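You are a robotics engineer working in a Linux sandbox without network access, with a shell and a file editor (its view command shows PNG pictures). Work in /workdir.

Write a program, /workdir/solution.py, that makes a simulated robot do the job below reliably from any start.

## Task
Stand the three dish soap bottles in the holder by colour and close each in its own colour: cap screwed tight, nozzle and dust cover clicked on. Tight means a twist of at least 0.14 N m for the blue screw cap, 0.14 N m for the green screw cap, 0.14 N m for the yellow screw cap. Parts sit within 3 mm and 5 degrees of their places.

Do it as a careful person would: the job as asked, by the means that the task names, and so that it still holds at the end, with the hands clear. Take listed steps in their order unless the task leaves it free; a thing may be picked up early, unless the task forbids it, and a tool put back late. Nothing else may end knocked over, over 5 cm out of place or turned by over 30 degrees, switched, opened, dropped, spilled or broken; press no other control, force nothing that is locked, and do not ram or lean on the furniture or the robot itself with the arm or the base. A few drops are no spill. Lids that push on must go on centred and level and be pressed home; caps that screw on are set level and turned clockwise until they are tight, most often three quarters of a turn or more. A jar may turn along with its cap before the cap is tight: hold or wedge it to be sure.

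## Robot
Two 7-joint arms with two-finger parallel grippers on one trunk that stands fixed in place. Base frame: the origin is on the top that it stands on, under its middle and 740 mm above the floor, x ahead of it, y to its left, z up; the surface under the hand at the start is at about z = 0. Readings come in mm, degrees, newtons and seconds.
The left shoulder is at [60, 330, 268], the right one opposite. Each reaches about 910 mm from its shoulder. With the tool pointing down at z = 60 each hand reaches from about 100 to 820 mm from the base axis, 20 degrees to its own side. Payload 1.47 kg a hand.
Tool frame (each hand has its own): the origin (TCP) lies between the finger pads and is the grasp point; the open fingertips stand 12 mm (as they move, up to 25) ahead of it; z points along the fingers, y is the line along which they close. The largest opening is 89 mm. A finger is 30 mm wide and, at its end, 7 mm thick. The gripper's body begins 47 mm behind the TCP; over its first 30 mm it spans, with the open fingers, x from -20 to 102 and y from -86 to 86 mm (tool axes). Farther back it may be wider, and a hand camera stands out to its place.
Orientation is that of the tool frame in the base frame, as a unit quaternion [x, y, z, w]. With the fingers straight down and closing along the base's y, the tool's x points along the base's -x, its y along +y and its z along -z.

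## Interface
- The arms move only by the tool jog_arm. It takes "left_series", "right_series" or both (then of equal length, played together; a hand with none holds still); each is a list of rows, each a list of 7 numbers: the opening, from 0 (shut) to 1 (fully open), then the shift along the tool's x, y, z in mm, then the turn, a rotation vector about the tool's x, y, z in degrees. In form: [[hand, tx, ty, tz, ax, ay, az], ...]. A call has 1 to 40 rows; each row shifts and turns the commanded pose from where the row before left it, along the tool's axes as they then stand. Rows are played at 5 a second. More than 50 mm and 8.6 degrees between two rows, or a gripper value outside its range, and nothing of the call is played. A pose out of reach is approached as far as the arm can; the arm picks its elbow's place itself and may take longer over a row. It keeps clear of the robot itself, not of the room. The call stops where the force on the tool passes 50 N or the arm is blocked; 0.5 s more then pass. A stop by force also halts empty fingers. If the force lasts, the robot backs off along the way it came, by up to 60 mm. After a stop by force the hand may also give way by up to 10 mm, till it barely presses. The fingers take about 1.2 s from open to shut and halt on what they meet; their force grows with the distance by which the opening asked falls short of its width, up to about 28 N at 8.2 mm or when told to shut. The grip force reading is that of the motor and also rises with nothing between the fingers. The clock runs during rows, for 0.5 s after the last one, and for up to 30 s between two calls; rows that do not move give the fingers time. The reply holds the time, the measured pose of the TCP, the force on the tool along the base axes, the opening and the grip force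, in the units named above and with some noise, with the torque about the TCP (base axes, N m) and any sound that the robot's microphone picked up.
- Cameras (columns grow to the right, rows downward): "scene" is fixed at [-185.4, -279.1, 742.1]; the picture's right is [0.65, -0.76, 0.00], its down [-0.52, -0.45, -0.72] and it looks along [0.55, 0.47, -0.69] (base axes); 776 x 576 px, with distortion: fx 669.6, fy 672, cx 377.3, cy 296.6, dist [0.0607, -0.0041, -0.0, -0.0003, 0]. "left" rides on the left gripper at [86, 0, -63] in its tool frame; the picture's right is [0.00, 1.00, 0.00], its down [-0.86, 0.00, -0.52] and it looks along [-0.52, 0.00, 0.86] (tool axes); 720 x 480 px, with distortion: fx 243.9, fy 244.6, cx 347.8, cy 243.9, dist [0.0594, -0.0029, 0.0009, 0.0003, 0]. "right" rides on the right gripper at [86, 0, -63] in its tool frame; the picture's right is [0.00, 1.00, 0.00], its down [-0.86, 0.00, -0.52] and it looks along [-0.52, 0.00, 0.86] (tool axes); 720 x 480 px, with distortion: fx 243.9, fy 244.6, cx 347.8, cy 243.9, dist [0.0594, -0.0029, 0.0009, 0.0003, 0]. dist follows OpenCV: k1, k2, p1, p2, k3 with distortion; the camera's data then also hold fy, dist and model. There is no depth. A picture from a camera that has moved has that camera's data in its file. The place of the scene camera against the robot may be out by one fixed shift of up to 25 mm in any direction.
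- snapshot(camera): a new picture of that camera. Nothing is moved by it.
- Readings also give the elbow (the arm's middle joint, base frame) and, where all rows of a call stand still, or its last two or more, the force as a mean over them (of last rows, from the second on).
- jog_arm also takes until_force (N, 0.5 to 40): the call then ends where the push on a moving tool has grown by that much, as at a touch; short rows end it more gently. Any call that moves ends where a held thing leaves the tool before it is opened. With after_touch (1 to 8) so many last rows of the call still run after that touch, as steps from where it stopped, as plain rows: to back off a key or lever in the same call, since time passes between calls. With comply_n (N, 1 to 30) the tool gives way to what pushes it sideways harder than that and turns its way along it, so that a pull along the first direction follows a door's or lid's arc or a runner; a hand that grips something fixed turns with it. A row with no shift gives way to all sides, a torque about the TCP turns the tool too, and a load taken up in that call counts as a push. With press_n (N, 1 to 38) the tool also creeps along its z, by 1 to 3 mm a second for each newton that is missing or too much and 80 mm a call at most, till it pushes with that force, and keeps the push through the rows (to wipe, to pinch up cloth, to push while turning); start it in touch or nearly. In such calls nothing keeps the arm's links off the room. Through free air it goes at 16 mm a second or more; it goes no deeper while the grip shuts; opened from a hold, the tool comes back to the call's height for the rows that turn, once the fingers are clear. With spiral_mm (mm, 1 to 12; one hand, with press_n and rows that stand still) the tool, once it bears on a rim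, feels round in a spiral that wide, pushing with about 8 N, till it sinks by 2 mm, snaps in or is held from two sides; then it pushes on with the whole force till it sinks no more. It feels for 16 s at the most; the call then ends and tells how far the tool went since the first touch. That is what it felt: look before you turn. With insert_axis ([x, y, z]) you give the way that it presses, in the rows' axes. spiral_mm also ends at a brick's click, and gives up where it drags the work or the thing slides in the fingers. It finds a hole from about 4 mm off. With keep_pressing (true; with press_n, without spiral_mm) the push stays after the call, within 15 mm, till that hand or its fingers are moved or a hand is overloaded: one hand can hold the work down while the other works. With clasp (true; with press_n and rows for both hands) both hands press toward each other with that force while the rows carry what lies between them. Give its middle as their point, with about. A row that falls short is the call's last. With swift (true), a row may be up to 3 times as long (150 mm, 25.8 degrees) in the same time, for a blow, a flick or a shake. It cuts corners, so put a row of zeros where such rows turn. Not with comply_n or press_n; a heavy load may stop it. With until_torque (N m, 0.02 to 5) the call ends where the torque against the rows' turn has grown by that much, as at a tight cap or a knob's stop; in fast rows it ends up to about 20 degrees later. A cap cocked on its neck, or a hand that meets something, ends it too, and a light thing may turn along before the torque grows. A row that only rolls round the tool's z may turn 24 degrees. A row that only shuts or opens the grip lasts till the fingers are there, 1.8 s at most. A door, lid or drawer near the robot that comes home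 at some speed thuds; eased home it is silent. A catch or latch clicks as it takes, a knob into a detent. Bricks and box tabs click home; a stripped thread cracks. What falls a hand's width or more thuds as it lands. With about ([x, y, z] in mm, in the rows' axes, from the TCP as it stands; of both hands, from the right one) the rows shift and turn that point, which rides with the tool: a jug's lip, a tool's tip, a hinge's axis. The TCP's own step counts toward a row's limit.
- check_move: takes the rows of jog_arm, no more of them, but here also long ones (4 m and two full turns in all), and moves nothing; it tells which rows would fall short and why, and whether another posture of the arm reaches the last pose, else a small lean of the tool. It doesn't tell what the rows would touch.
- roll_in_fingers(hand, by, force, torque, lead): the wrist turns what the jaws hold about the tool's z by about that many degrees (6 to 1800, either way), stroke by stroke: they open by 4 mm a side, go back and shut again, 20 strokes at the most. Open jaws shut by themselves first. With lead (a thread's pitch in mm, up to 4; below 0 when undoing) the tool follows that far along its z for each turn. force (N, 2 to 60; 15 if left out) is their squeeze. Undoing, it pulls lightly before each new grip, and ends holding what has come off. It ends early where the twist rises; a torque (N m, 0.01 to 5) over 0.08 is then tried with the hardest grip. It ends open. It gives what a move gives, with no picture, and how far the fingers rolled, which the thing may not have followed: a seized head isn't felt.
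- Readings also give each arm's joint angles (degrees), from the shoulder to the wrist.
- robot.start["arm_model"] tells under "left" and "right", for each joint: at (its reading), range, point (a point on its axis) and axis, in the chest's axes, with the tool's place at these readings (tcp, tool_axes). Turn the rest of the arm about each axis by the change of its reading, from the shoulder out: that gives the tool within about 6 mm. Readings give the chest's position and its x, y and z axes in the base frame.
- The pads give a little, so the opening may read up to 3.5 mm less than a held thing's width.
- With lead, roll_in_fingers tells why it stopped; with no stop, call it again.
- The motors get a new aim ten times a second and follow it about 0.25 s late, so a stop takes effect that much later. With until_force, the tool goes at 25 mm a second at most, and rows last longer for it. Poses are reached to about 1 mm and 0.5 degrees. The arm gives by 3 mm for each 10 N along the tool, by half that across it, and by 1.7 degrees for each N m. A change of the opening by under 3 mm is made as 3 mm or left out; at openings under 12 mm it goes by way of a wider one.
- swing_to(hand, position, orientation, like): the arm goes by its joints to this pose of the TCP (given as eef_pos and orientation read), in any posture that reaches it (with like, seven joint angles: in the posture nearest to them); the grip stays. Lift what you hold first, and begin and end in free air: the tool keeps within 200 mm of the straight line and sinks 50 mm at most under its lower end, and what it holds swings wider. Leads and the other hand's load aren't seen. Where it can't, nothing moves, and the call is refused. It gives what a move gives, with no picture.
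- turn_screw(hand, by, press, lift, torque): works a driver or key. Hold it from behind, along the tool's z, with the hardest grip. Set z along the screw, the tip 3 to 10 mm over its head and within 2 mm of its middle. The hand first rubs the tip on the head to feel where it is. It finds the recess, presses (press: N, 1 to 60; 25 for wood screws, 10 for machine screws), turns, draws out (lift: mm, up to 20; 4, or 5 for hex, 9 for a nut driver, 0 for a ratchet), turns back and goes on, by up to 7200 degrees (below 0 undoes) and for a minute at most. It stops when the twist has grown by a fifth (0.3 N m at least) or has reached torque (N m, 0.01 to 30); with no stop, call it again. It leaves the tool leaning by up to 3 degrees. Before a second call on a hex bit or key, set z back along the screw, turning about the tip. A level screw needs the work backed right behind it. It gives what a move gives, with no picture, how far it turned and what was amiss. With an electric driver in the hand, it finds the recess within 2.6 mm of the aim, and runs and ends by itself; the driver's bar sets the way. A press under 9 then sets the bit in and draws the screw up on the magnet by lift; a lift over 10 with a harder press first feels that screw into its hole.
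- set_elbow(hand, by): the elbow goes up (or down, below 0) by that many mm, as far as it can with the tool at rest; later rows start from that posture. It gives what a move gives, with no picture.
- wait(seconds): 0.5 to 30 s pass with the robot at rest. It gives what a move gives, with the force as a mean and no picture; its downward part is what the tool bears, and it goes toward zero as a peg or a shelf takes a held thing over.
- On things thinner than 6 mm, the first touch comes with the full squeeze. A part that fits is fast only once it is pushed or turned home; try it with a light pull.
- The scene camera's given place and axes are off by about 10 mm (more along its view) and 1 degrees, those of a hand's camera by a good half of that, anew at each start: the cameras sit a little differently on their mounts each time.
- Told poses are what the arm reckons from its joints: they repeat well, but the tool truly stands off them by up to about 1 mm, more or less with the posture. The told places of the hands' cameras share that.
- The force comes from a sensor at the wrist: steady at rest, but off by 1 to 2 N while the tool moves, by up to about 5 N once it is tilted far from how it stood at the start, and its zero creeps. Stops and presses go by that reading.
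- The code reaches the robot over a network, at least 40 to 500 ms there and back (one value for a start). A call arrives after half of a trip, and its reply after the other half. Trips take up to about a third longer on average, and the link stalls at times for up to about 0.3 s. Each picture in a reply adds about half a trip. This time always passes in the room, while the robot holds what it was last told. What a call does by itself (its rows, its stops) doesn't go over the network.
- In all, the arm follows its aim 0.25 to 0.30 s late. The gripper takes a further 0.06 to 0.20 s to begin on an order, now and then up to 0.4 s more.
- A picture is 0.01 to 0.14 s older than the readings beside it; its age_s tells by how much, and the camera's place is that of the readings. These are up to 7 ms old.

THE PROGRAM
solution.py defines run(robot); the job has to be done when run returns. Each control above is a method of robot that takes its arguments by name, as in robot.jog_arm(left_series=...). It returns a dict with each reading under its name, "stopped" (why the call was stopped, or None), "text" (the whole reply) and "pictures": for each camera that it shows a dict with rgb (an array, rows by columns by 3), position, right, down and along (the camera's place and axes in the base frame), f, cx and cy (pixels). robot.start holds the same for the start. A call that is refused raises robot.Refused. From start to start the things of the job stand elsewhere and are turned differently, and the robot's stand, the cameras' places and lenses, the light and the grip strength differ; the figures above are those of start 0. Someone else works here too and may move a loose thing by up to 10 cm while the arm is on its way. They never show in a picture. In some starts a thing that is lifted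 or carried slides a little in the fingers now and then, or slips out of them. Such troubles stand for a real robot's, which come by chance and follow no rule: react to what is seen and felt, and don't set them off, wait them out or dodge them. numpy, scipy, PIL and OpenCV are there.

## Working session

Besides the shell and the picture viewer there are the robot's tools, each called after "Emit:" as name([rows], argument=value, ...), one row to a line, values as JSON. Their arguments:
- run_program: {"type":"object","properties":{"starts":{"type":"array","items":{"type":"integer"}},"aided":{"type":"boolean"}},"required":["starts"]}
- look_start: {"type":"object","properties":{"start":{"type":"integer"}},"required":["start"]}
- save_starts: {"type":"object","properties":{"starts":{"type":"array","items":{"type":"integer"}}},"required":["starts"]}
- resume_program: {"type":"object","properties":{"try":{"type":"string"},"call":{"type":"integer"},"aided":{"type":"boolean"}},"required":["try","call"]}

Start 0 reads:
t: 0.0
left_eef_pos: [304.3, 647.0, 294.1]
left_orientation: [0.001, 1.0, -0.001, -0.001]
left_force: [0.0, 0.0, 0.0]
left_torque: [0.0, 0.0, 0.0]
left_gripper_width: 88.8
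left_finger_force: 0.1
left_joint angles: [-39.8, -15.5, -11.1, 121.8, -3.1, 73.5, 130.2]
left_elbow: [32.2, 319.0, 564.0]
right_eef_pos: [449.5, -109.6, 262.9]
right_orientation: [0.0, 1.0, 0.0, 0.0]
right_force: [0.0, 0.0, 0.0]
right_torque: [0.0, 0.0, 0.0]
right_gripper_width: 88.8
right_finger_force: 0.0
right_joint angles: [30.0, -5.4, -0.5, 117.1, -0.1, 68.2, -150.5]
right_elbow: [81.9, -318.0, 564.9]
chest position: [-0.0, -0.1, 268.1]
chest axes: [[1.0, 0.0, 0.0], [0.0, 1.0, 0.0], [0.0, 0.0, 1.0]]
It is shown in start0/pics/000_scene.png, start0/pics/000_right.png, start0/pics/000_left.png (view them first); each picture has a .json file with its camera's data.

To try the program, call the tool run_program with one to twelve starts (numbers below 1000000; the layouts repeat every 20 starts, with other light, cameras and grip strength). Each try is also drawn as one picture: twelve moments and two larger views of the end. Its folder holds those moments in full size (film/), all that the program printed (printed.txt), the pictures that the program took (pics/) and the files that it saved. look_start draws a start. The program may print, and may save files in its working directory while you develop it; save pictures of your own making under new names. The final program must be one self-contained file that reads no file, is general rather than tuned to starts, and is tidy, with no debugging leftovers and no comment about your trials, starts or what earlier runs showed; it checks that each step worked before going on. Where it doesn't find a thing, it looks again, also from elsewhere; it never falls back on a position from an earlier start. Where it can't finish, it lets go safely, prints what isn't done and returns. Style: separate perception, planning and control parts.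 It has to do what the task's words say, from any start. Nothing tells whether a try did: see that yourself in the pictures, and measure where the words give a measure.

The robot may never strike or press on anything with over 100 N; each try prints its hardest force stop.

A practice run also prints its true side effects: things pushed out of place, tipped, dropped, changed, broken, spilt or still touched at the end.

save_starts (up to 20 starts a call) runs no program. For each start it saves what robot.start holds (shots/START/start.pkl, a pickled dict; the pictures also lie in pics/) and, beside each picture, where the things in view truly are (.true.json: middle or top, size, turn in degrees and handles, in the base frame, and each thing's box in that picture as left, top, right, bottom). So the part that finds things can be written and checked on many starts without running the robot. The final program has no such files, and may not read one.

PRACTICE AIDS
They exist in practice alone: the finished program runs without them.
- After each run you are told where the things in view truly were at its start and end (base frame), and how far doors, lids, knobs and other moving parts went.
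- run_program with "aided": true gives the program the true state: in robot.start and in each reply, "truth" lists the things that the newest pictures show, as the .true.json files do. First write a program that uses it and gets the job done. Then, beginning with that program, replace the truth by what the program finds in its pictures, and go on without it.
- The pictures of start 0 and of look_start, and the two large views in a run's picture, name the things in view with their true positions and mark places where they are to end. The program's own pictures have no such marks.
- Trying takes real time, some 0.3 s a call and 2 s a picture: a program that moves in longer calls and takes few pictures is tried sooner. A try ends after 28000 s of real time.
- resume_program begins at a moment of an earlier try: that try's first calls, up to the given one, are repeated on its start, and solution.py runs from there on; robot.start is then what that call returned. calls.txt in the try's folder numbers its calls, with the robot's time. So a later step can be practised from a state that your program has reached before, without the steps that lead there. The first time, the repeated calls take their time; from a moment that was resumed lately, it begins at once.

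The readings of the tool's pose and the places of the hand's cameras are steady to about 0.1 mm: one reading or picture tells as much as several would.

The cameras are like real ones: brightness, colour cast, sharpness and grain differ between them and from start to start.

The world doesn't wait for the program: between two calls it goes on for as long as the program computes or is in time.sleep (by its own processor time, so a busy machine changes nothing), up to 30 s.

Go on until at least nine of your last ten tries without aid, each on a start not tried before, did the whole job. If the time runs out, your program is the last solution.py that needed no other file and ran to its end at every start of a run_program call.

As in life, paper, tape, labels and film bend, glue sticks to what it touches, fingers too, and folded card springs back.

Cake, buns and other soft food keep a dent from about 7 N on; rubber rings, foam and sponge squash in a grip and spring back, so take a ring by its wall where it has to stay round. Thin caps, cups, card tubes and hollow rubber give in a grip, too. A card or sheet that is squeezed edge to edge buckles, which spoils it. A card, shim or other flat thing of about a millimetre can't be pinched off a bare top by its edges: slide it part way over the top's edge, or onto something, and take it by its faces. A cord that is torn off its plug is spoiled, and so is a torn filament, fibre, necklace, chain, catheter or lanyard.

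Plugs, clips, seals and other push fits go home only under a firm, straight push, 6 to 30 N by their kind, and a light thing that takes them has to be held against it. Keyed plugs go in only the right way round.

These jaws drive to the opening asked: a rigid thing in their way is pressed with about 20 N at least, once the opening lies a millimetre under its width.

```bash
cd /workdir; ls -laR . | head -60; nproc; free -g; python3 -c "import sys, numpy, scipy, cv2, PIL; print(sys.version, numpy.__version__, scipy.__version__, cv2.__version__, PIL.__version__)"; pip list 2>/dev/null
```

```text
.:
total 16
drwxr-xr-x  4 agent agent 4096 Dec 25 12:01 .
drwxr-xr-x 22 root  root  4096 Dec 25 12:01 ..
drwxr-xr-x  2 agent agent 4096 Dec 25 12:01 pics
drwxr-xr-x  3 agent agent 4096 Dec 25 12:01 start0

./pics:
total 8
drwxr-xr-x 2 agent agent 4096 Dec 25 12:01 .
drwxr-xr-x 4 agent agent 4096 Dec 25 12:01 ..

./start0:
total 12
drwxr-xr-x 3 agent agent 4096 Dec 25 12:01 .
drwxr-xr-x 4 agent agent 4096 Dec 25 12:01 ..
drwxr-xr-x 2 agent agent 4096 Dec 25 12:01 pics

./start0/pics:
total 1404
drwxr-xr-x 2 agent agent   4096 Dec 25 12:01 .
drwxr-xr-x 3 agent agent   4096 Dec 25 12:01 ..
-rw-r--r-- 1 agent agent    271 Jan  1  1970 000_left.json
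-rw-r--r-- 1 agent agent 362111 Jan  1  1970 000_left.png
-rw-r--r-- 1 agent agent    272 Jan  1  1970 000_right.json
-rw-r--r-- 1 agent agent 527685 Jan  1  1970 000_right.png
-rw-r--r-- 1 agent agent    272 Jan  1  1970 000_scene.json
-rw-r--r-- 1 agent agent 520268 Jan  1  1970 000_scene.png
2
               total        used        free      shared  buff/cache   available
Mem:               3           0           3           0           0           3
Swap:              0           0           0
3.13.15 (main, Aug  5 2026, 12:25:43) [GCC 15.3.0] 2.3.5 1.16.1 4.12.0 12.3.0
```

View /workdir/start0/pics/000_scene.png

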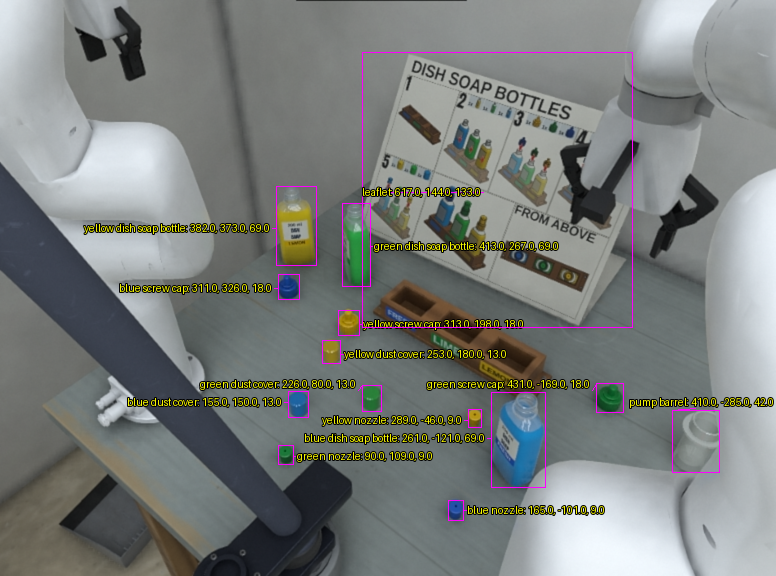

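View /workdir/start0/pics/000_right.png

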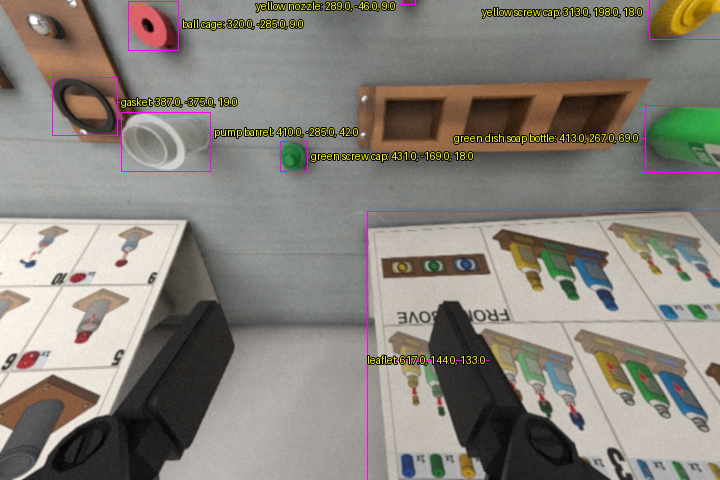

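View /workdir/start0/pics/000_left.png

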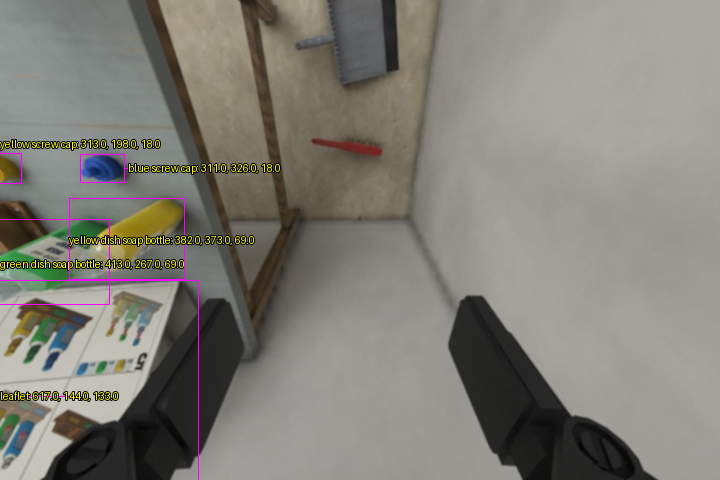

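Emit:
save_starts(starts=[0,1,2,3,4,5,6,7,8,9,10,11,12,13,14,15,16,17,18,19])

```text
shots/0: start.pkl, pics/000_scene.true.json, pics/000_right.true.json, pics/000_left.true.json
shots/1: start.pkl, pics/000_scene.true.json, pics/000_right.true.json, pics/000_left.true.json
shots/2: start.pkl, pics/000_scene.true.json, pics/000_right.true.json, pics/000_left.true.json
shots/3: start.pkl, pics/000_scene.true.json, pics/000_right.true.json, pics/000_left.true.json
shots/4: start.pkl, pics/000_scene.true.json, pics/000_right.true.json, pics/000_left.true.json
shots/5: start.pkl, pics/000_scene.true.json, pics/000_right.true.json, pics/000_left.true.json
shots/6: start.pkl, pics/000_scene.true.json, pics/000_right.true.json, pics/000_left.true.json
shots/7: start.pkl, pics/000_scene.true.json, pics/000_right.true.json, pics/000_left.true.json
shots/8: start.pkl, pics/000_scene.true.json, pics/000_right.true.json, pics/000_left.true.json
shots/9: start.pkl, pics/000_scene.true.json, pics/000_right.true.json, pics/000_left.true.json
shots/10: start.pkl, pics/000_scene.true.json, pics/000_right.true.json, pics/000_left.true.json
shots/11: start.pkl, pics/000_scene.true.json, pics/000_right.true.json, pics/000_left.true.json
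shots/12: start.pkl, pics/000_scene.true.json, pics/000_right.true.json, pics/000_left.true.json
shots/13: start.pkl, pics/000_scene.true.json, pics/000_right.true.json, pics/000_left.true.json
shots/14: start.pkl, pics/000_scene.true.json, pics/000_right.true.json, pics/000_left.true.json
shots/15: start.pkl, pics/000_scene.true.json, pics/000_right.true.json, pics/000_left.true.json
shots/16: start.pkl, pics/000_scene.true.json, pics/000_right.true.json, pics/000_left.true.json
shots/17: start.pkl, pics/000_scene.true.json, pics/000_right.true.json, pics/000_left.true.json
shots/18: start.pkl, pics/000_scene.true.json, pics/000_right.true.json, pics/000_left.true.json
shots/19: start.pkl, pics/000_scene.true.json, pics/000_right.true.json, pics/000_left.true.json
```

```bash
cd /workdir; cat start0/pics/*.json; ls -R shots | head -30
```

```text
{"position": [217.9, 647.0, 357.2], "right": [0.0029, 1.0, -0.0018], "down": [0.8564, -0.0016, 0.5163], "along": [0.5163, -0.003, -0.8564], "f": 243.9, "cx": 347.8, "cy": 243.9, "fy": 244.6, "dist": [0.0594, -0.0029, 0.0009, 0.0003, 0], "model": "radial", "age_s": 0.028}{"position": [362.9, -108.5, 325.6], "right": [0.0004, 1.0, -0.0012], "down": [0.8559, 0.0004, 0.5172], "along": [0.5172, -0.0012, -0.8559], "f": 243.9, "cx": 347.8, "cy": 243.9, "fy": 244.6, "dist": [0.0594, -0.0029, 0.0009, 0.0003, 0], "model": "radial", "age_s": 0.048}{"position": [-185.4, -279.1, 742.1], "right": [0.652, -0.7582, 0.0], "down": [-0.5249, -0.4514, -0.7216], "along": [0.5471, 0.4705, -0.6923], "f": 669.6, "cx": 377.3, "cy": 296.6, "fy": 672.0, "dist": [0.0607, -0.0041, -0.0, -0.0003, 0], "model": "radial", "age_s": 0.04}shots:
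0
1
10
11
12
13
14
15
16
17
18
19
2
3
4
5
6
7
8
9

shots/0:
pics
start.pkl

shots/0/pics:
000_left.json
000_left.png
000_left.true.json
```

```bash
cd /workdir; cat shots/0/pics/000_scene.true.json; echo; cat shots/0/pics/000_right.true.json; echo; python3 -c "
import pickle
d=pickle.load(open('shots/0/start.pkl','rb'))
for k,v in d.items():
    if k=='pictures':
        for c,p in v.items(): print(c,{a:(b if a!='rgb' else b.shape) for a,b in p.items()})
    else: print(k,':',v)
"
```

```text
{"time_s": 0.0, "things": [{"name": "blue dish soap bottle", "centre": [261.0, -121.0, 69.0], "size": [56.0, 36.0, 138.0], "yaw": -115.0, "tilt": 0, "foot_top_z": [0.0, 138.0], "box": [491, 392, 545, 487]}, {"name": "green dish soap bottle", "centre": [413.0, 267.0, 69.0], "size": [56.0, 36.0, 138.0], "yaw": 55.0, "tilt": 0, "foot_top_z": [0.0, 138.0], "box": [342, 203, 370, 286]}, {"name": "yellow dish soap bottle", "centre": [382.0, 373.0, 69.0], "size": [56.0, 36.0, 138.0], "yaw": -43.0, "tilt": 0, "foot_top_z": [0.0, 138.0], "box": [276, 186, 316, 265]}, {"name": "blue screw cap", "centre": [311.0, 326.0, 18.0], "size": [31.0, 31.0, 36.0], "yaw": -68.0, "tilt": 0, "foot_top_z": [0.0, 36.0], "box": [278, 274, 299, 299]}, {"name": "blue nozzle", "centre": [165.0, -101.0, 9.0], "size": [17.0, 17.0, 17.0], "yaw": 86.0, "tilt": 0, "foot_top_z": [0.0, 17.0], "box": [448, 500, 463, 520]}, {"name": "blue dust cover", "centre": [155.0, 150.0, 13.0], "size": [26.0, 26.0, 25.0], "yaw": -84.0, "tilt": 0, "foot_top_z": [0.0, 25.0], "box": [288, 391, 308, 417]}, {"name": "green screw cap", "centre": [431.0, -169.0, 18.0], "size": [31.0, 31.0, 36.0], "yaw": -109.0, "tilt": 0, "foot_top_z": [0.0, 36.0], "box": [596, 383, 623, 412]}, {"name": "green nozzle", "centre": [90.0, 109.0, 9.0], "size":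 [17.0, 17.0, 17.0], "yaw": 19.0, "tilt": 0, "foot_top_z": [0.0, 17.0], "box": [278, 445, 293, 464]}, {"name": "green dust cover", "centre": [226.0, 80.0, 13.0], "size": [26.0, 26.0, 25.0], "yaw": 13.0, "tilt": 0, "foot_top_z": [0.0, 25.0], "box": [362, 385, 381, 411]}, {"name": "yellow screw cap", "centre": [313.0, 198.0, 18.0], "size": [31.0, 31.0, 36.0], "yaw": -101.0, "tilt": 0, "foot_top_z": [0.0, 36.0], "box": [338, 310, 359, 335]}, {"name": "yellow nozzle", "centre": [289.0, -46.0, 9.0], "size": [17.0, 17.0, 17.0], "yaw": -115.0, "tilt": 0, "foot_top_z": [0.0, 17.0], "box": [468, 409, 481, 427]}, {"name": "yellow dust cover", "centre": [253.0, 180.0, 13.0], "size": [26.0, 26.0, 25.0], "yaw": -158.0, "tilt": 0, "foot_top_z": [0.0, 25.0], "box": [322, 340, 340, 363]}, {"name": "pump barrel", "centre": [410.0, -285.0, 42.0], "size": [49.0, 49.0, 84.0], "yaw": -90.0, "tilt": 0, "foot_top_z": [0.0, 84.0], "box": [672, 410, 719, 472]}, {"name": "ball cage", "centre": [320.0, -285.0, 9.0], "size": [30.0, 30.0, 18.0], "yaw": -90.0, "tilt": 0, "foot_top_z": [0.0, 18.0]}, {"name": "leaflet", "centre": [617.0, 144.0, 133.0], "size": [420.0, 193.0, 265.0], "yaw": -86.0, "tilt": 0, "foot_top_z": [0.0, 265.0], "box": [362, 52, 632, 327]}, {"name": "gasket", "centre": [387.0, -375.0, 19.0], "size": [49.0, 49.0, 4.0], "yaw": -90.0, "tilt": 0, "foot_top_z": [17.0, 21.0]}]}
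{"time_s": 0.0, "things": [{"name": "blue dish soap bottle", "centre": [261.0, -121.0, 69.0], "size": [56.0, 36.0, 138.0], "yaw": -115.0, "tilt": 0, "foot_top_z": [0.0, 138.0]}, {"name": "green dish soap bottle", "centre": [413.0, 267.0, 69.0], "size": [56.0, 36.0, 138.0], "yaw": 55.0, "tilt": 0, "foot_top_z": [0.0, 138.0], "box": [645, 105, 736, 172]}, {"name": "yellow dish soap bottle", "centre": [382.0, 373.0, 69.0], "size": [56.0, 36.0, 138.0], "yaw": -43.0, "tilt": 0, "foot_top_z": [0.0, 138.0]}, {"name": "blue screw cap", "centre": [311.0, 326.0, 18.0], "size": [31.0, 31.0, 36.0], "yaw": -68.0, "tilt": 0, "foot_top_z": [0.0, 36.0]}, {"name": "blue nozzle", "centre": [165.0, -101.0, 9.0], "size": [17.0, 17.0, 17.0], "yaw": 86.0, "tilt": 0, "foot_top_z": [0.0, 17.0]}, {"name": "blue dust cover", "centre": [155.0, 150.0, 13.0], "size": [26.0, 26.0, 25.0], "yaw": -84.0, "tilt": 0, "foot_top_z": [0.0, 25.0]}, {"name": "green screw cap", "centre": [431.0, -169.0, 18.0], "size": [31.0, 31.0, 36.0], "yaw": -109.0, "tilt": 0, "foot_top_z": [0.0, 36.0], "box": [280, 141, 307, 171]}, {"name": "green nozzle", "centre": [90.0, 109.0, 9.0], "size": [17.0, 17.0, 17.0], "yaw": 19.0, "tilt": 0, "foot_top_z": [0.0, 17.0]}, {"name": "green dust cover", "centre": [226.0, 80.0, 13.0], "size": [26.0, 26.0, 25.0], "yaw": 13.0, "tilt": 0, "foot_top_z": [0.0, 25.0]}, {"name": "yellow screw cap", "centre": [313.0, 198.0, 18.0], "size": [31.0, 31.0, 36.0], "yaw": -101.0, "tilt": 0, "foot_top_z": [0.0, 36.0], "box": [649, -18, 733, 39]}, {"name": "yellow nozzle", "centre": [289.0, -46.0, 9.0], "size": [17.0, 17.0, 17.0], "yaw": -115.0, "tilt": 0, "foot_top_z": [0.0, 17.0], "box": [402, -1, 415, 4]}, {"name": "yellow dust cover", "centre": [253.0, 180.0, 13.0], "size": [26.0, 26.0, 25.0], "yaw":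 -158.0, "tilt": 0, "foot_top_z": [0.0, 25.0]}, {"name": "pump barrel", "centre": [410.0, -285.0, 42.0], "size": [49.0, 49.0, 84.0], "yaw": -90.0, "tilt": 0, "foot_top_z": [0.0, 84.0], "box": [121, 112, 210, 171]}, {"name": "ball cage", "centre": [320.0, -285.0, 9.0], "size": [30.0, 30.0, 18.0], "yaw": -90.0, "tilt": 0, "foot_top_z": [0.0, 18.0], "box": [128, 1, 178, 50]}, {"name": "leaflet", "centre": [617.0, 144.0, 133.0], "size": [420.0, 193.0, 265.0], "yaw": -86.0, "tilt": 0, "foot_top_z": [0.0, 265.0], "box": [367, 211, 747, 512]}, {"name": "gasket", "centre": [387.0, -375.0, 19.0], "size": [49.0, 49.0, 4.0], "yaw": -90.0, "tilt": 0, "foot_top_z": [17.0, 21.0], "box": [52, 77, 117, 135]}]}
stopped : None
text : t: 0.0
left_eef_pos: [304.3, 647.0, 294.1]
left_orientation: [0.001, 1.0, -0.001, -0.001]
left_force: [0.0, 0.0, 0.0]
left_torque: [0.0, 0.0, 0.0]
left_gripper_width: 88.8
left_finger_force: 0.1
left_joint angles: [-39.8, -15.5, -11.1, 121.8, -3.1, 73.5, 130.2]
left_elbow: [32.2, 319.0, 564.0]
right_eef_pos: [449.5, -109.6, 262.9]
right_orientation: [0.0, 1.0, 0.0, 0.0]
right_force: [0.0, 0.0, 0.0]
right_torque: [0.0, 0.0, 0.0]
right_gripper_width: 88.8
right_finger_force: 0.0
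right_joint angles: [30.0, -5.4, -0.5, 117.1, -0.1, 68.2, -150.5]
right_elbow: [81.9, -318.0, 564.9]
chest position: [-0.0, -0.1, 268.1]
chest axes: [[1.0, 0.0, 0.0], [0.0, 1.0, 0.0], [0.0, 0.0, 1.0]]
t : 0.0
left_eef_pos : [304.3, 647.0, 294.1]
left_orientation : [0.001, 1.0, -0.001, -0.001]
left_force : [0.0, 0.0, 0.0]
left_torque : [0.0, 0.0, 0.0]
left_gripper_width : 88.8
left_finger_force : 0.1
left_joint angles : [-39.8, -15.5, -11.1, 121.8, -3.1, 73.5, 130.2]
left_elbow : [32.2, 319.0, 564.0]
right_eef_pos : [449.5, -109.6, 262.9]
right_orientation : [0.0, 1.0, 0.0, 0.0]
right_force : [0.0, 0.0, 0.0]
right_torque : [0.0, 0.0, 0.0]
right_gripper_width : 88.8
right_finger_force : 0.0
right_joint angles : [30.0, -5.4, -0.5, 117.1, -0.1, 68.2, -150.5]
right_elbow : [81.9, -318.0, 564.9]
chest position : [-0.0, -0.1, 268.1]
chest axes : [[1.0, 0.0, 0.0], [0.0, 1.0, 0.0], [0.0, 0.0, 1.0]]
scene {'position': array([-185.4, -279.1,  742.1]), 'right': array([ 0.652 , -0.7582,  0.    ]), 'down': array([-0.5249, -0.4514, -0.7216]), 'along': array([ 0.5471,  0.4705, -0.6923]), 'f': 669.6, 'cx': 377.3, 'cy': 296.6, 'fy': 672.0, 'dist': array([ 0.0607, -0.0041, -0.    , -0.0003,  0.    ]), 'model': 'radial', 'age_s': 0.04, 'rgb': (576, 776, 3)}
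right {'position': array([ 362.9, -108.5,  325.6]), 'right': array([ 4.0e-04,  1.0e+00, -1.2e-03]), 'down': array([8.559e-01, 4.000e-04, 5.172e-01]), 'along': array([ 0.5172, -0.0012, -0.8559]), 'f': 243.9, 'cx': 347.8, 'cy': 243.9, 'fy': 244.6, 'dist': array([ 0.0594, -0.0029,  0.0009,  0.0003,  0.    ]), 'model': 'radial', 'age_s': 0.048, 'rgb': (480, 720, 3)}
left {'position': array([217.9, 647. , 357.2]), 'right': array([ 0.0029,  1.    , -0.0018]), 'down': array([ 0.8564, -0.0016,  0.5163]), 'along': array([ 0.5163, -0.003 , -0.8564]), 'f': 243.9, 'cx': 347.8, 'cy': 243.9, 'fy': 244.6, 'dist': array([ 0.0594, -0.0029,  0.0009,  0.0003,  0.    ]), 'model': 'radial', 'age_s': 0.028, 'rgb': (480, 720, 3)}
arm_model : {'left': {'at': [-39.84, -15.48, -11.09, 121.77, -3.08, 73.53, 130.24], 'range': [[-175.0, 175.0], [-116.0, 118.0], [-175.0, 175.0], [-3.0, 181.0], [-175.0, 175.0], [-95.0, 178.0], [-175.0, 175.0]], 'point': [[60.0, 330.0, 0.0], [60.0, 330.0, 0.0], [0.0, 279.9, 282.4], [31.6, 319.5, 296.2], [255.2, 589.2, 272.8], [255.2, 589.2, 272.8], [304.3, 647.1, 175.7]], 'axis': [[0.0, 0.0, -1.0], [-0.6407, 0.7678, 0.0], [0.2049, 0.171, -0.9637], [-0.771, 0.6347, -0.0513], [-0.6205, -0.7307, 0.2847], [-0.7622, 0.6473, 0.0001], [0.0009, 0.0009, 1.0]], 'slides': [False, False, False, False, False, False, False], 'tcp': [304.2, 646.9, 25.9], 'tool_axes': [[-1.0, 0.0018, 0.0009], [0.0018, 1.0, -0.0009], [-0.0009, -0.0009, -1.0]]}, 'right': {'at': [30.03, -5.36, -0.5, 117.12, -0.07, 68.24, -150.48], 'range': [[-175.0, 175.0], [-116.0, 118.0], [-175.0, 175.0], [-3.0, 181.0], [-175.0, 175.0], [-95.0, 178.0], [-175.0, 175.0]], 'point': [[60.0, -330.0, 0.0], [60.0, -330.0, 0.0], [36.3, -343.7, 291.8], [81.8, -317.9, 296.7], [383.5, -146.9, 241.7], [383.5, -146.9, 241.7], [449.7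, -109.5, 144.7]], 'axis': [[0.0, 0.0, 1.0], [-0.5005, 0.8657, 0.0], [-0.0808, -0.0467, 0.9956], [-0.4929, 0.8701, 0.0008], [0.8079, 0.4581, -0.3707], [-0.4933, 0.8699, -0.0002], [0.0001, -0.0002, -1.0]], 'slides': [False, False, False, False, False, False, False], 'tcp': [449.7, -109.5, -5.1], 'tool_axes': [[-1.0, -0.0006, -0.0001], [-0.0006, 1.0, -0.0002], [0.0001, -0.0002, -1.0]]}}
```

```bash
cd /workdir; mkdir -p tmp; cat > tools_mont.py <<'E'
import cv2, numpy as np, sys
def mont(files, cols, scale=1.0, out='tmp/m.png'):
    ims=[cv2.imread(f) if isinstance(f,str) else f for f in files]
    ims=[cv2.resize(i,None,fx=scale,fy=scale,interpolation=cv2.INTER_AREA if scale<1 else cv2.INTER_CUBIC) for i in ims]
    h=max(i.shape[0] for i in ims); w=max(i.shape[1] for i in ims)
    rows=(len(ims)+cols-1)//cols
    M=np.zeros((rows*h,cols*w,3),np.uint8)
    for k,i in enumerate(ims):
        M[(k//cols)*h:(k//cols)*h+i.shape[0],(k%cols)*w:(k%cols)*w+i.shape[1]]=i
    cv2.imwrite(out,M)
E
python3 -c "
from tools_mont import *
mont([f'shots/{i}/pics/000_scene.png' for i in range(0,6)],3,0.85,'tmp/m0.png')
mont([f'shots/{i}/pics/000_scene.png' for i in range(6,12)],3,0.85,'tmp/m1.png')
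mont([f'shots/{i}/pics/000_scene.png' for i in range(12,20)],3,0.85,'tmp/m2.png')
"
python3 - <<'E'
import json,glob,pickle
for s in range(20):
    th={}
    for c in ['scene','left','right']:
        for t in json.load(open(f'/workdir/shots/{s}/pics/000_{c}.true.json'))['things']:
            th[t['name']]=t
    d=pickle.load(open(f'/workdir/shots/{s}/start.pkl','rb'))
    print('==',s,d['left_eef_pos'],d['right_eef_pos'],d['chest position'],d['pictures']['scene']['position'])
    print('; '.join(f"{''.join(w[:3] for w in n.split() if w not in ('dish','soap','screw','dust'))} {int(t['centre'][0])},{int(t['centre'][1])}" + (f",y{int(t['yaw'])}" if 'bottle' in n or 'leaf' in n else '') +(f" TILT{t['tilt']}" if t['tilt'] else '') for n,t in th.items()))
E
```

```text
== 0 [304.3, 647.0, 294.1] [449.5, -109.6, 262.9] [-0.0, -0.1, 268.1] [-185.4 -279.1  742.1]
blubot 261,-121,y-115; grebot 413,267,y55; yelbot 382,373,y-43; blucap 311,326; blunoz 165,-101; blucov 155,150; grecap 431,-169; grenoz 90,109; grecov 226,80; yelcap 313,198; yelnoz 289,-46; yelcov 253,180; pumbar 410,-285; balcag 320,-285; lea 617,144,y-86; gas 387,-375
== 1 [394.6, 240.2, 287.0] [440.0, -142.5, 281.0] [-0.1, -0.0, 268.1] [ -4.3 -44.9 972.3]
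blubot 330,-245,y-89; grebot 382,242,y-156; yelbot 417,341,y-161; blucap 207,314; blunoz 249,-75; blucov 241,122; grecap 400,-181; grenoz 126,31; grecov 264,-12; yelcap 309,212; yelnoz 235,-133; yelcov 234,246; lea 553,-37,y-89; pumbar 360,-335; balcag 270,-335; gas 337,-425
== 2 [436.9, 468.9, 296.1] [526.7, -22.7, 296.3] [0.1, 0.0, 268.0] [-124.1  111.7 1285. ]
blubot 349,-120,y119; grebot 344,210,y-45; yelbot 292,295,y-130; blunoz 72,-123; blucov 181,141; grecap 173,-46; grenoz 100,123; grecov 121,49; yelcap 184,201; yelnoz 163,30; yelcov 34,180; lea 506,67,y-87; pumbar 310,-285
== 3 [420.8, 191.9, 294.0] [364.8, -142.4, 316.6] [-0.0, -0.1, 267.9] [-173.1 -394.3  696.1]
blubot 391,-188,y40; grebot 429,157,y101; yelbot 389,251,y170; blucap 364,326; blunoz 235,-265; blucov 156,-17; grecap 263,-133; grenoz 262,230; grecov 257,78; yelcap 283,168; yelnoz 265,-10; yelcov 328,227; lea 573,40,y-91; pumbar 360,-335; balcag 270,-335; gas 337,-425
== 4 [419.0, 196.9, 295.8] [503.5, -88.3, 310.0] [-0.0, 0.0, 267.9] [-149.1  157.9 1261.4]
blubot 429,-148,y-94; grebot 312,287,y-88; yelbot 419,355,y16; blucap 186,284; blunoz 287,-67; blucov 322,67; grecap 330,-167; grenoz 201,44; grecov 254,3; yelcap 333,215; yelnoz 325,13; yelcov 208,170; lea 595,54,y-80; pumbar 410,-285; balcag 320,-285; gas 387,-375
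== 5 [440.4, 141.9, 254.5] [428.9, -174.1, 260.1] [-0.1, 0.1, 267.9] [   9.  -182.7  915.5]
blubot 467,-231,y-8; grebot 368,208,y-82; yelbot 300,255,y-169; blucap 188,242; blunoz 243,-205; blucov 209,52; grecap 279,-268; grenoz 233,150; grecov 197,-65; yelcap 302,161; yelnoz 263,-72; yelcov 72,203; lea 556,46,y-83; pumbar 360,-335; balcag 270,-335; gas 337,-425
== 6 [413.6, 208.1, 316.7] [417.9, -198.6, 259.9] [0.1, 0.0, 268.1] [ -34.4 -371.5  807.2]
blubot 360,-172,y-100; grebot 375,293,y-79; yelbot 452,342,y-109; blucap 309,273; blunoz 307,-84; blucov 262,130; grecap 237,-172; grenoz 145,87; grecov 318,159; yelcap 205,84; yelnoz 268,-85; yelcov 245,250; pumbar 410,-285; balcag 320,-285; gas 387,-375; valbal 325,-375
== 7 [422.9, 188.9, 282.6] [367.6, -135.8, 335.6] [0.1, 0.0, 267.9] [ 48.  659.9 623.3]
blubot 378,-255,y-122; grebot 383,232,y-168; yelbot 330,318,y61; blucap 235,273; blunoz 149,-141; blucov 173,3; grecap 256,-247; grenoz 274,163; grecov 204,-49; yelcap 300,231; yelnoz 237,0; lea 567,107,y-87; pumbar 360,-335; balcag 270,-335; gas 337,-425; valbal 275,-425
== 8 [378.7, 265.9, 360.2] [430.8, -167.2, 276.0] [0.1, -0.2, 268.1] [ -66.8 -303.6  777.9]
blubot 323,-189,y-141; grebot 350,245,y-109; yelbot 379,337,y33; blucap 273,336; blunoz 228,-40; blucov 117,49; grecap 247,-178; grenoz 175,58; grecov 226,25; yelcap 283,209; yelnoz 179,-4; yelcov 237,259; pumbar 360,-335; lea 569,60,y-90; balcag 270,-335; gas 337,-425
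== 9 [299.3, 651.4, 290.2] [381.2, -91.7, 290.7] [-0.2, -0.2, 268.1] [-137.  -217.7  884.7]
blubot 395,-202,y-133; grebot 440,266,y178; yelbot 367,336,y100; blucap 170,293; blunoz 262,-139; blucov 222,51; grecap 347,-126; grenoz 294,134; grecov 288,91; yelcap 286,274; yelnoz 275,-4; yelcov 216,125; pumbar 410,-285; lea 590,55,y-93; balcag 320,-285; gas 387,-375
== 10 [556.6, 334.1, 253.5] [376.6, -107.3, 304.3] [-0.2, -0.1, 267.9] [ -81.8 -321.2  765.3]
blubot 374,-205,y-21; grebot 396,251,y71; yelbot 376,372,y-17; blucap 268,346; blunoz 268,58; blucov 218,101; grecap 270,-126; grenoz 175,169; grecov 182,-20; yelcap 301,269; yelnoz 271,2; yelcov 48,150; lea 566,92,y-91; pumbar 360,-285; balcag 270,-285; gas 337,-375
== 11 [360.8, 152.4, 317.4] [438.1, -149.1, 255.3] [-0.1, -0.0, 268.1] [-366.9 -468.2 1060.8]
blubot 373,-190,y-158; grebot 381,212,y-179; yelbot 197,312,y-65; blucap 353,311; blunoz 188,-116; blucov 260,-14; grecap 102,-124; grenoz 99,88; grecov 192,-48; yelcap 207,117; yelnoz 238,-137; yelcov 209,206; lea 543,51,y-91; pumbar 360,-335; balcag 270,-335; gas 337,-425
== 12 [358.7, 156.4, 318.0] [380.1, -97.0, 336.3] [-0.0, -0.0, 268.0] [ 15.7 716.2 564.2]
blubot 313,-228,y118; grebot 419,147,y-64; yelbot 486,306,y-104; blucap 281,330; blunoz 198,-95; blucov 218,113; grecap 244,-143; grenoz 258,174; grecov 264,50; yelcap 326,207; yelnoz 202,43; yelcov 267,252; lea 576,-11,y-92; pumbar 360,-335; balcag 270,-335
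== 13 [337.6, 198.3, 352.8] [437.4, -151.3, 259.9] [0.0, 0.0, 267.9] [-124.9 -402.2  789.5]
blubot 358,-251,y-105; grebot 350,172,y79; yelbot 330,339,y17; blucap 200,279; blunoz 337,-176; blucov 271,41; grecap 124,-152; grenoz 170,33; grecov 217,2; yelcap 262,247; yelnoz 227,-123; yelcov 124,232; lea 500,34,y-93; pumbar 360,-335; balcag 270,-335; gas 337,-425
== 14 [416.1, 201.8, 285.7] [351.8, -172.9, 325.3] [0.0, 0.1, 267.9] [-196.2 -353.8  732.7]
blubot 445,-225,y83; grebot 386,187,y-73; yelbot 375,294,y-118; blucap 220,284; blunoz 139,-67; blucov 259,-16; grecap 359,-222; grecov 195,10; yelcap 269,149; yelnoz 139,-20; yelcov 320,202; lea 556,53,y-93; pumbar 360,-335; balcag 270,-335; gas 337,-425; valbal 275,-425
== 15 [403.0, 227.8, 295.3] [372.2, -121.8, 312.4] [0.0, -0.1, 268.0] [ 87.  663.6 694.1]
blubot 434,-181,y-55; grebot 365,198,y85; yelbot 259,365,y-163; blucap 238,278; blunoz 322,-172; blucov 97,0; grecap 269,-162; grenoz 196,97; grecov 210,-17; yelcap 238,218; yelnoz 256,60; yelcov 291,217; lea 570,108,y-92; pumbar 360,-335; balcag 270,-335; gas 337,-425
== 16 [353.4, 169.2, 322.0] [437.0, -152.1, 279.8] [0.1, -0.1, 268.0] [ 93.8 707.5 579.6]
blubot 254,-236,y78; grebot 355,209,y125; yelbot 410,311,y-87; blucap 222,288; blunoz 169,-112; blucov 226,114; grecap 238,-97; grenoz 195,159; grecov 155,29; yelcap 265,195; yelnoz 237,4; pumbar 360,-335; lea 556,84,y-89; balcag 270,-335; gas 337,-425; valbal 275,-425
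== 17 [442.9, 135.7, 291.8] [363.1, -146.1, 330.8] [-0.1, 0.3, 268.0] [-149.4 -286.3  791.8]
blubot 404,-245,y160; grebot 307,258,y41; yelbot 389,262,y-6; blucap 332,325; blunoz 243,-105; blucov 264,100; grecap 292,-276; grenoz 211,37; grecov 409,-72; yelcap 254,152; yelnoz 224,-47; yelcov 189,209; lea 556,76,y-95; pumbar 360,-335; balcag 270,-335; gas 337,-425
== 18 [382.5, 81.4, 302.3] [323.9, -219.7, 360.1] [-0.0, -0.0, 268.1] [   7.2 -130.1  968. ]
blubot 403,-222,y128; grebot 378,221,y-98; yelbot 315,290,y-88; blucap 62,211; blunoz 241,-147; blucov 153,-1; grecap 271,-243; grenoz 214,160; grecov 254,24; yelcap 255,95; yelnoz 206,26; yelcov 250,271; lea 576,7,y-91; pumbar 360,-335; balcag 270,-335; gas 337,-425
== 19 [441.0, 281.1, 298.5] [425.2, -184.5, 312.2] [0.0, 0.1, 268.1] [ -47.8 -329.   797.2]
blubot 503,-157,y69; grebot 336,201,y-85; yelbot 359,316,y7; blucap 264,312; blunoz 233,-200; blucov 265,-16; grecap 286,-205; grenoz 209,74; grecov 165,9; yelcap 218,183; yelnoz 159,-38; yelcov 169,301; lea 538,116,y-95; pumbar 360,-335; balcag 270,-335; gas 337,-425
```

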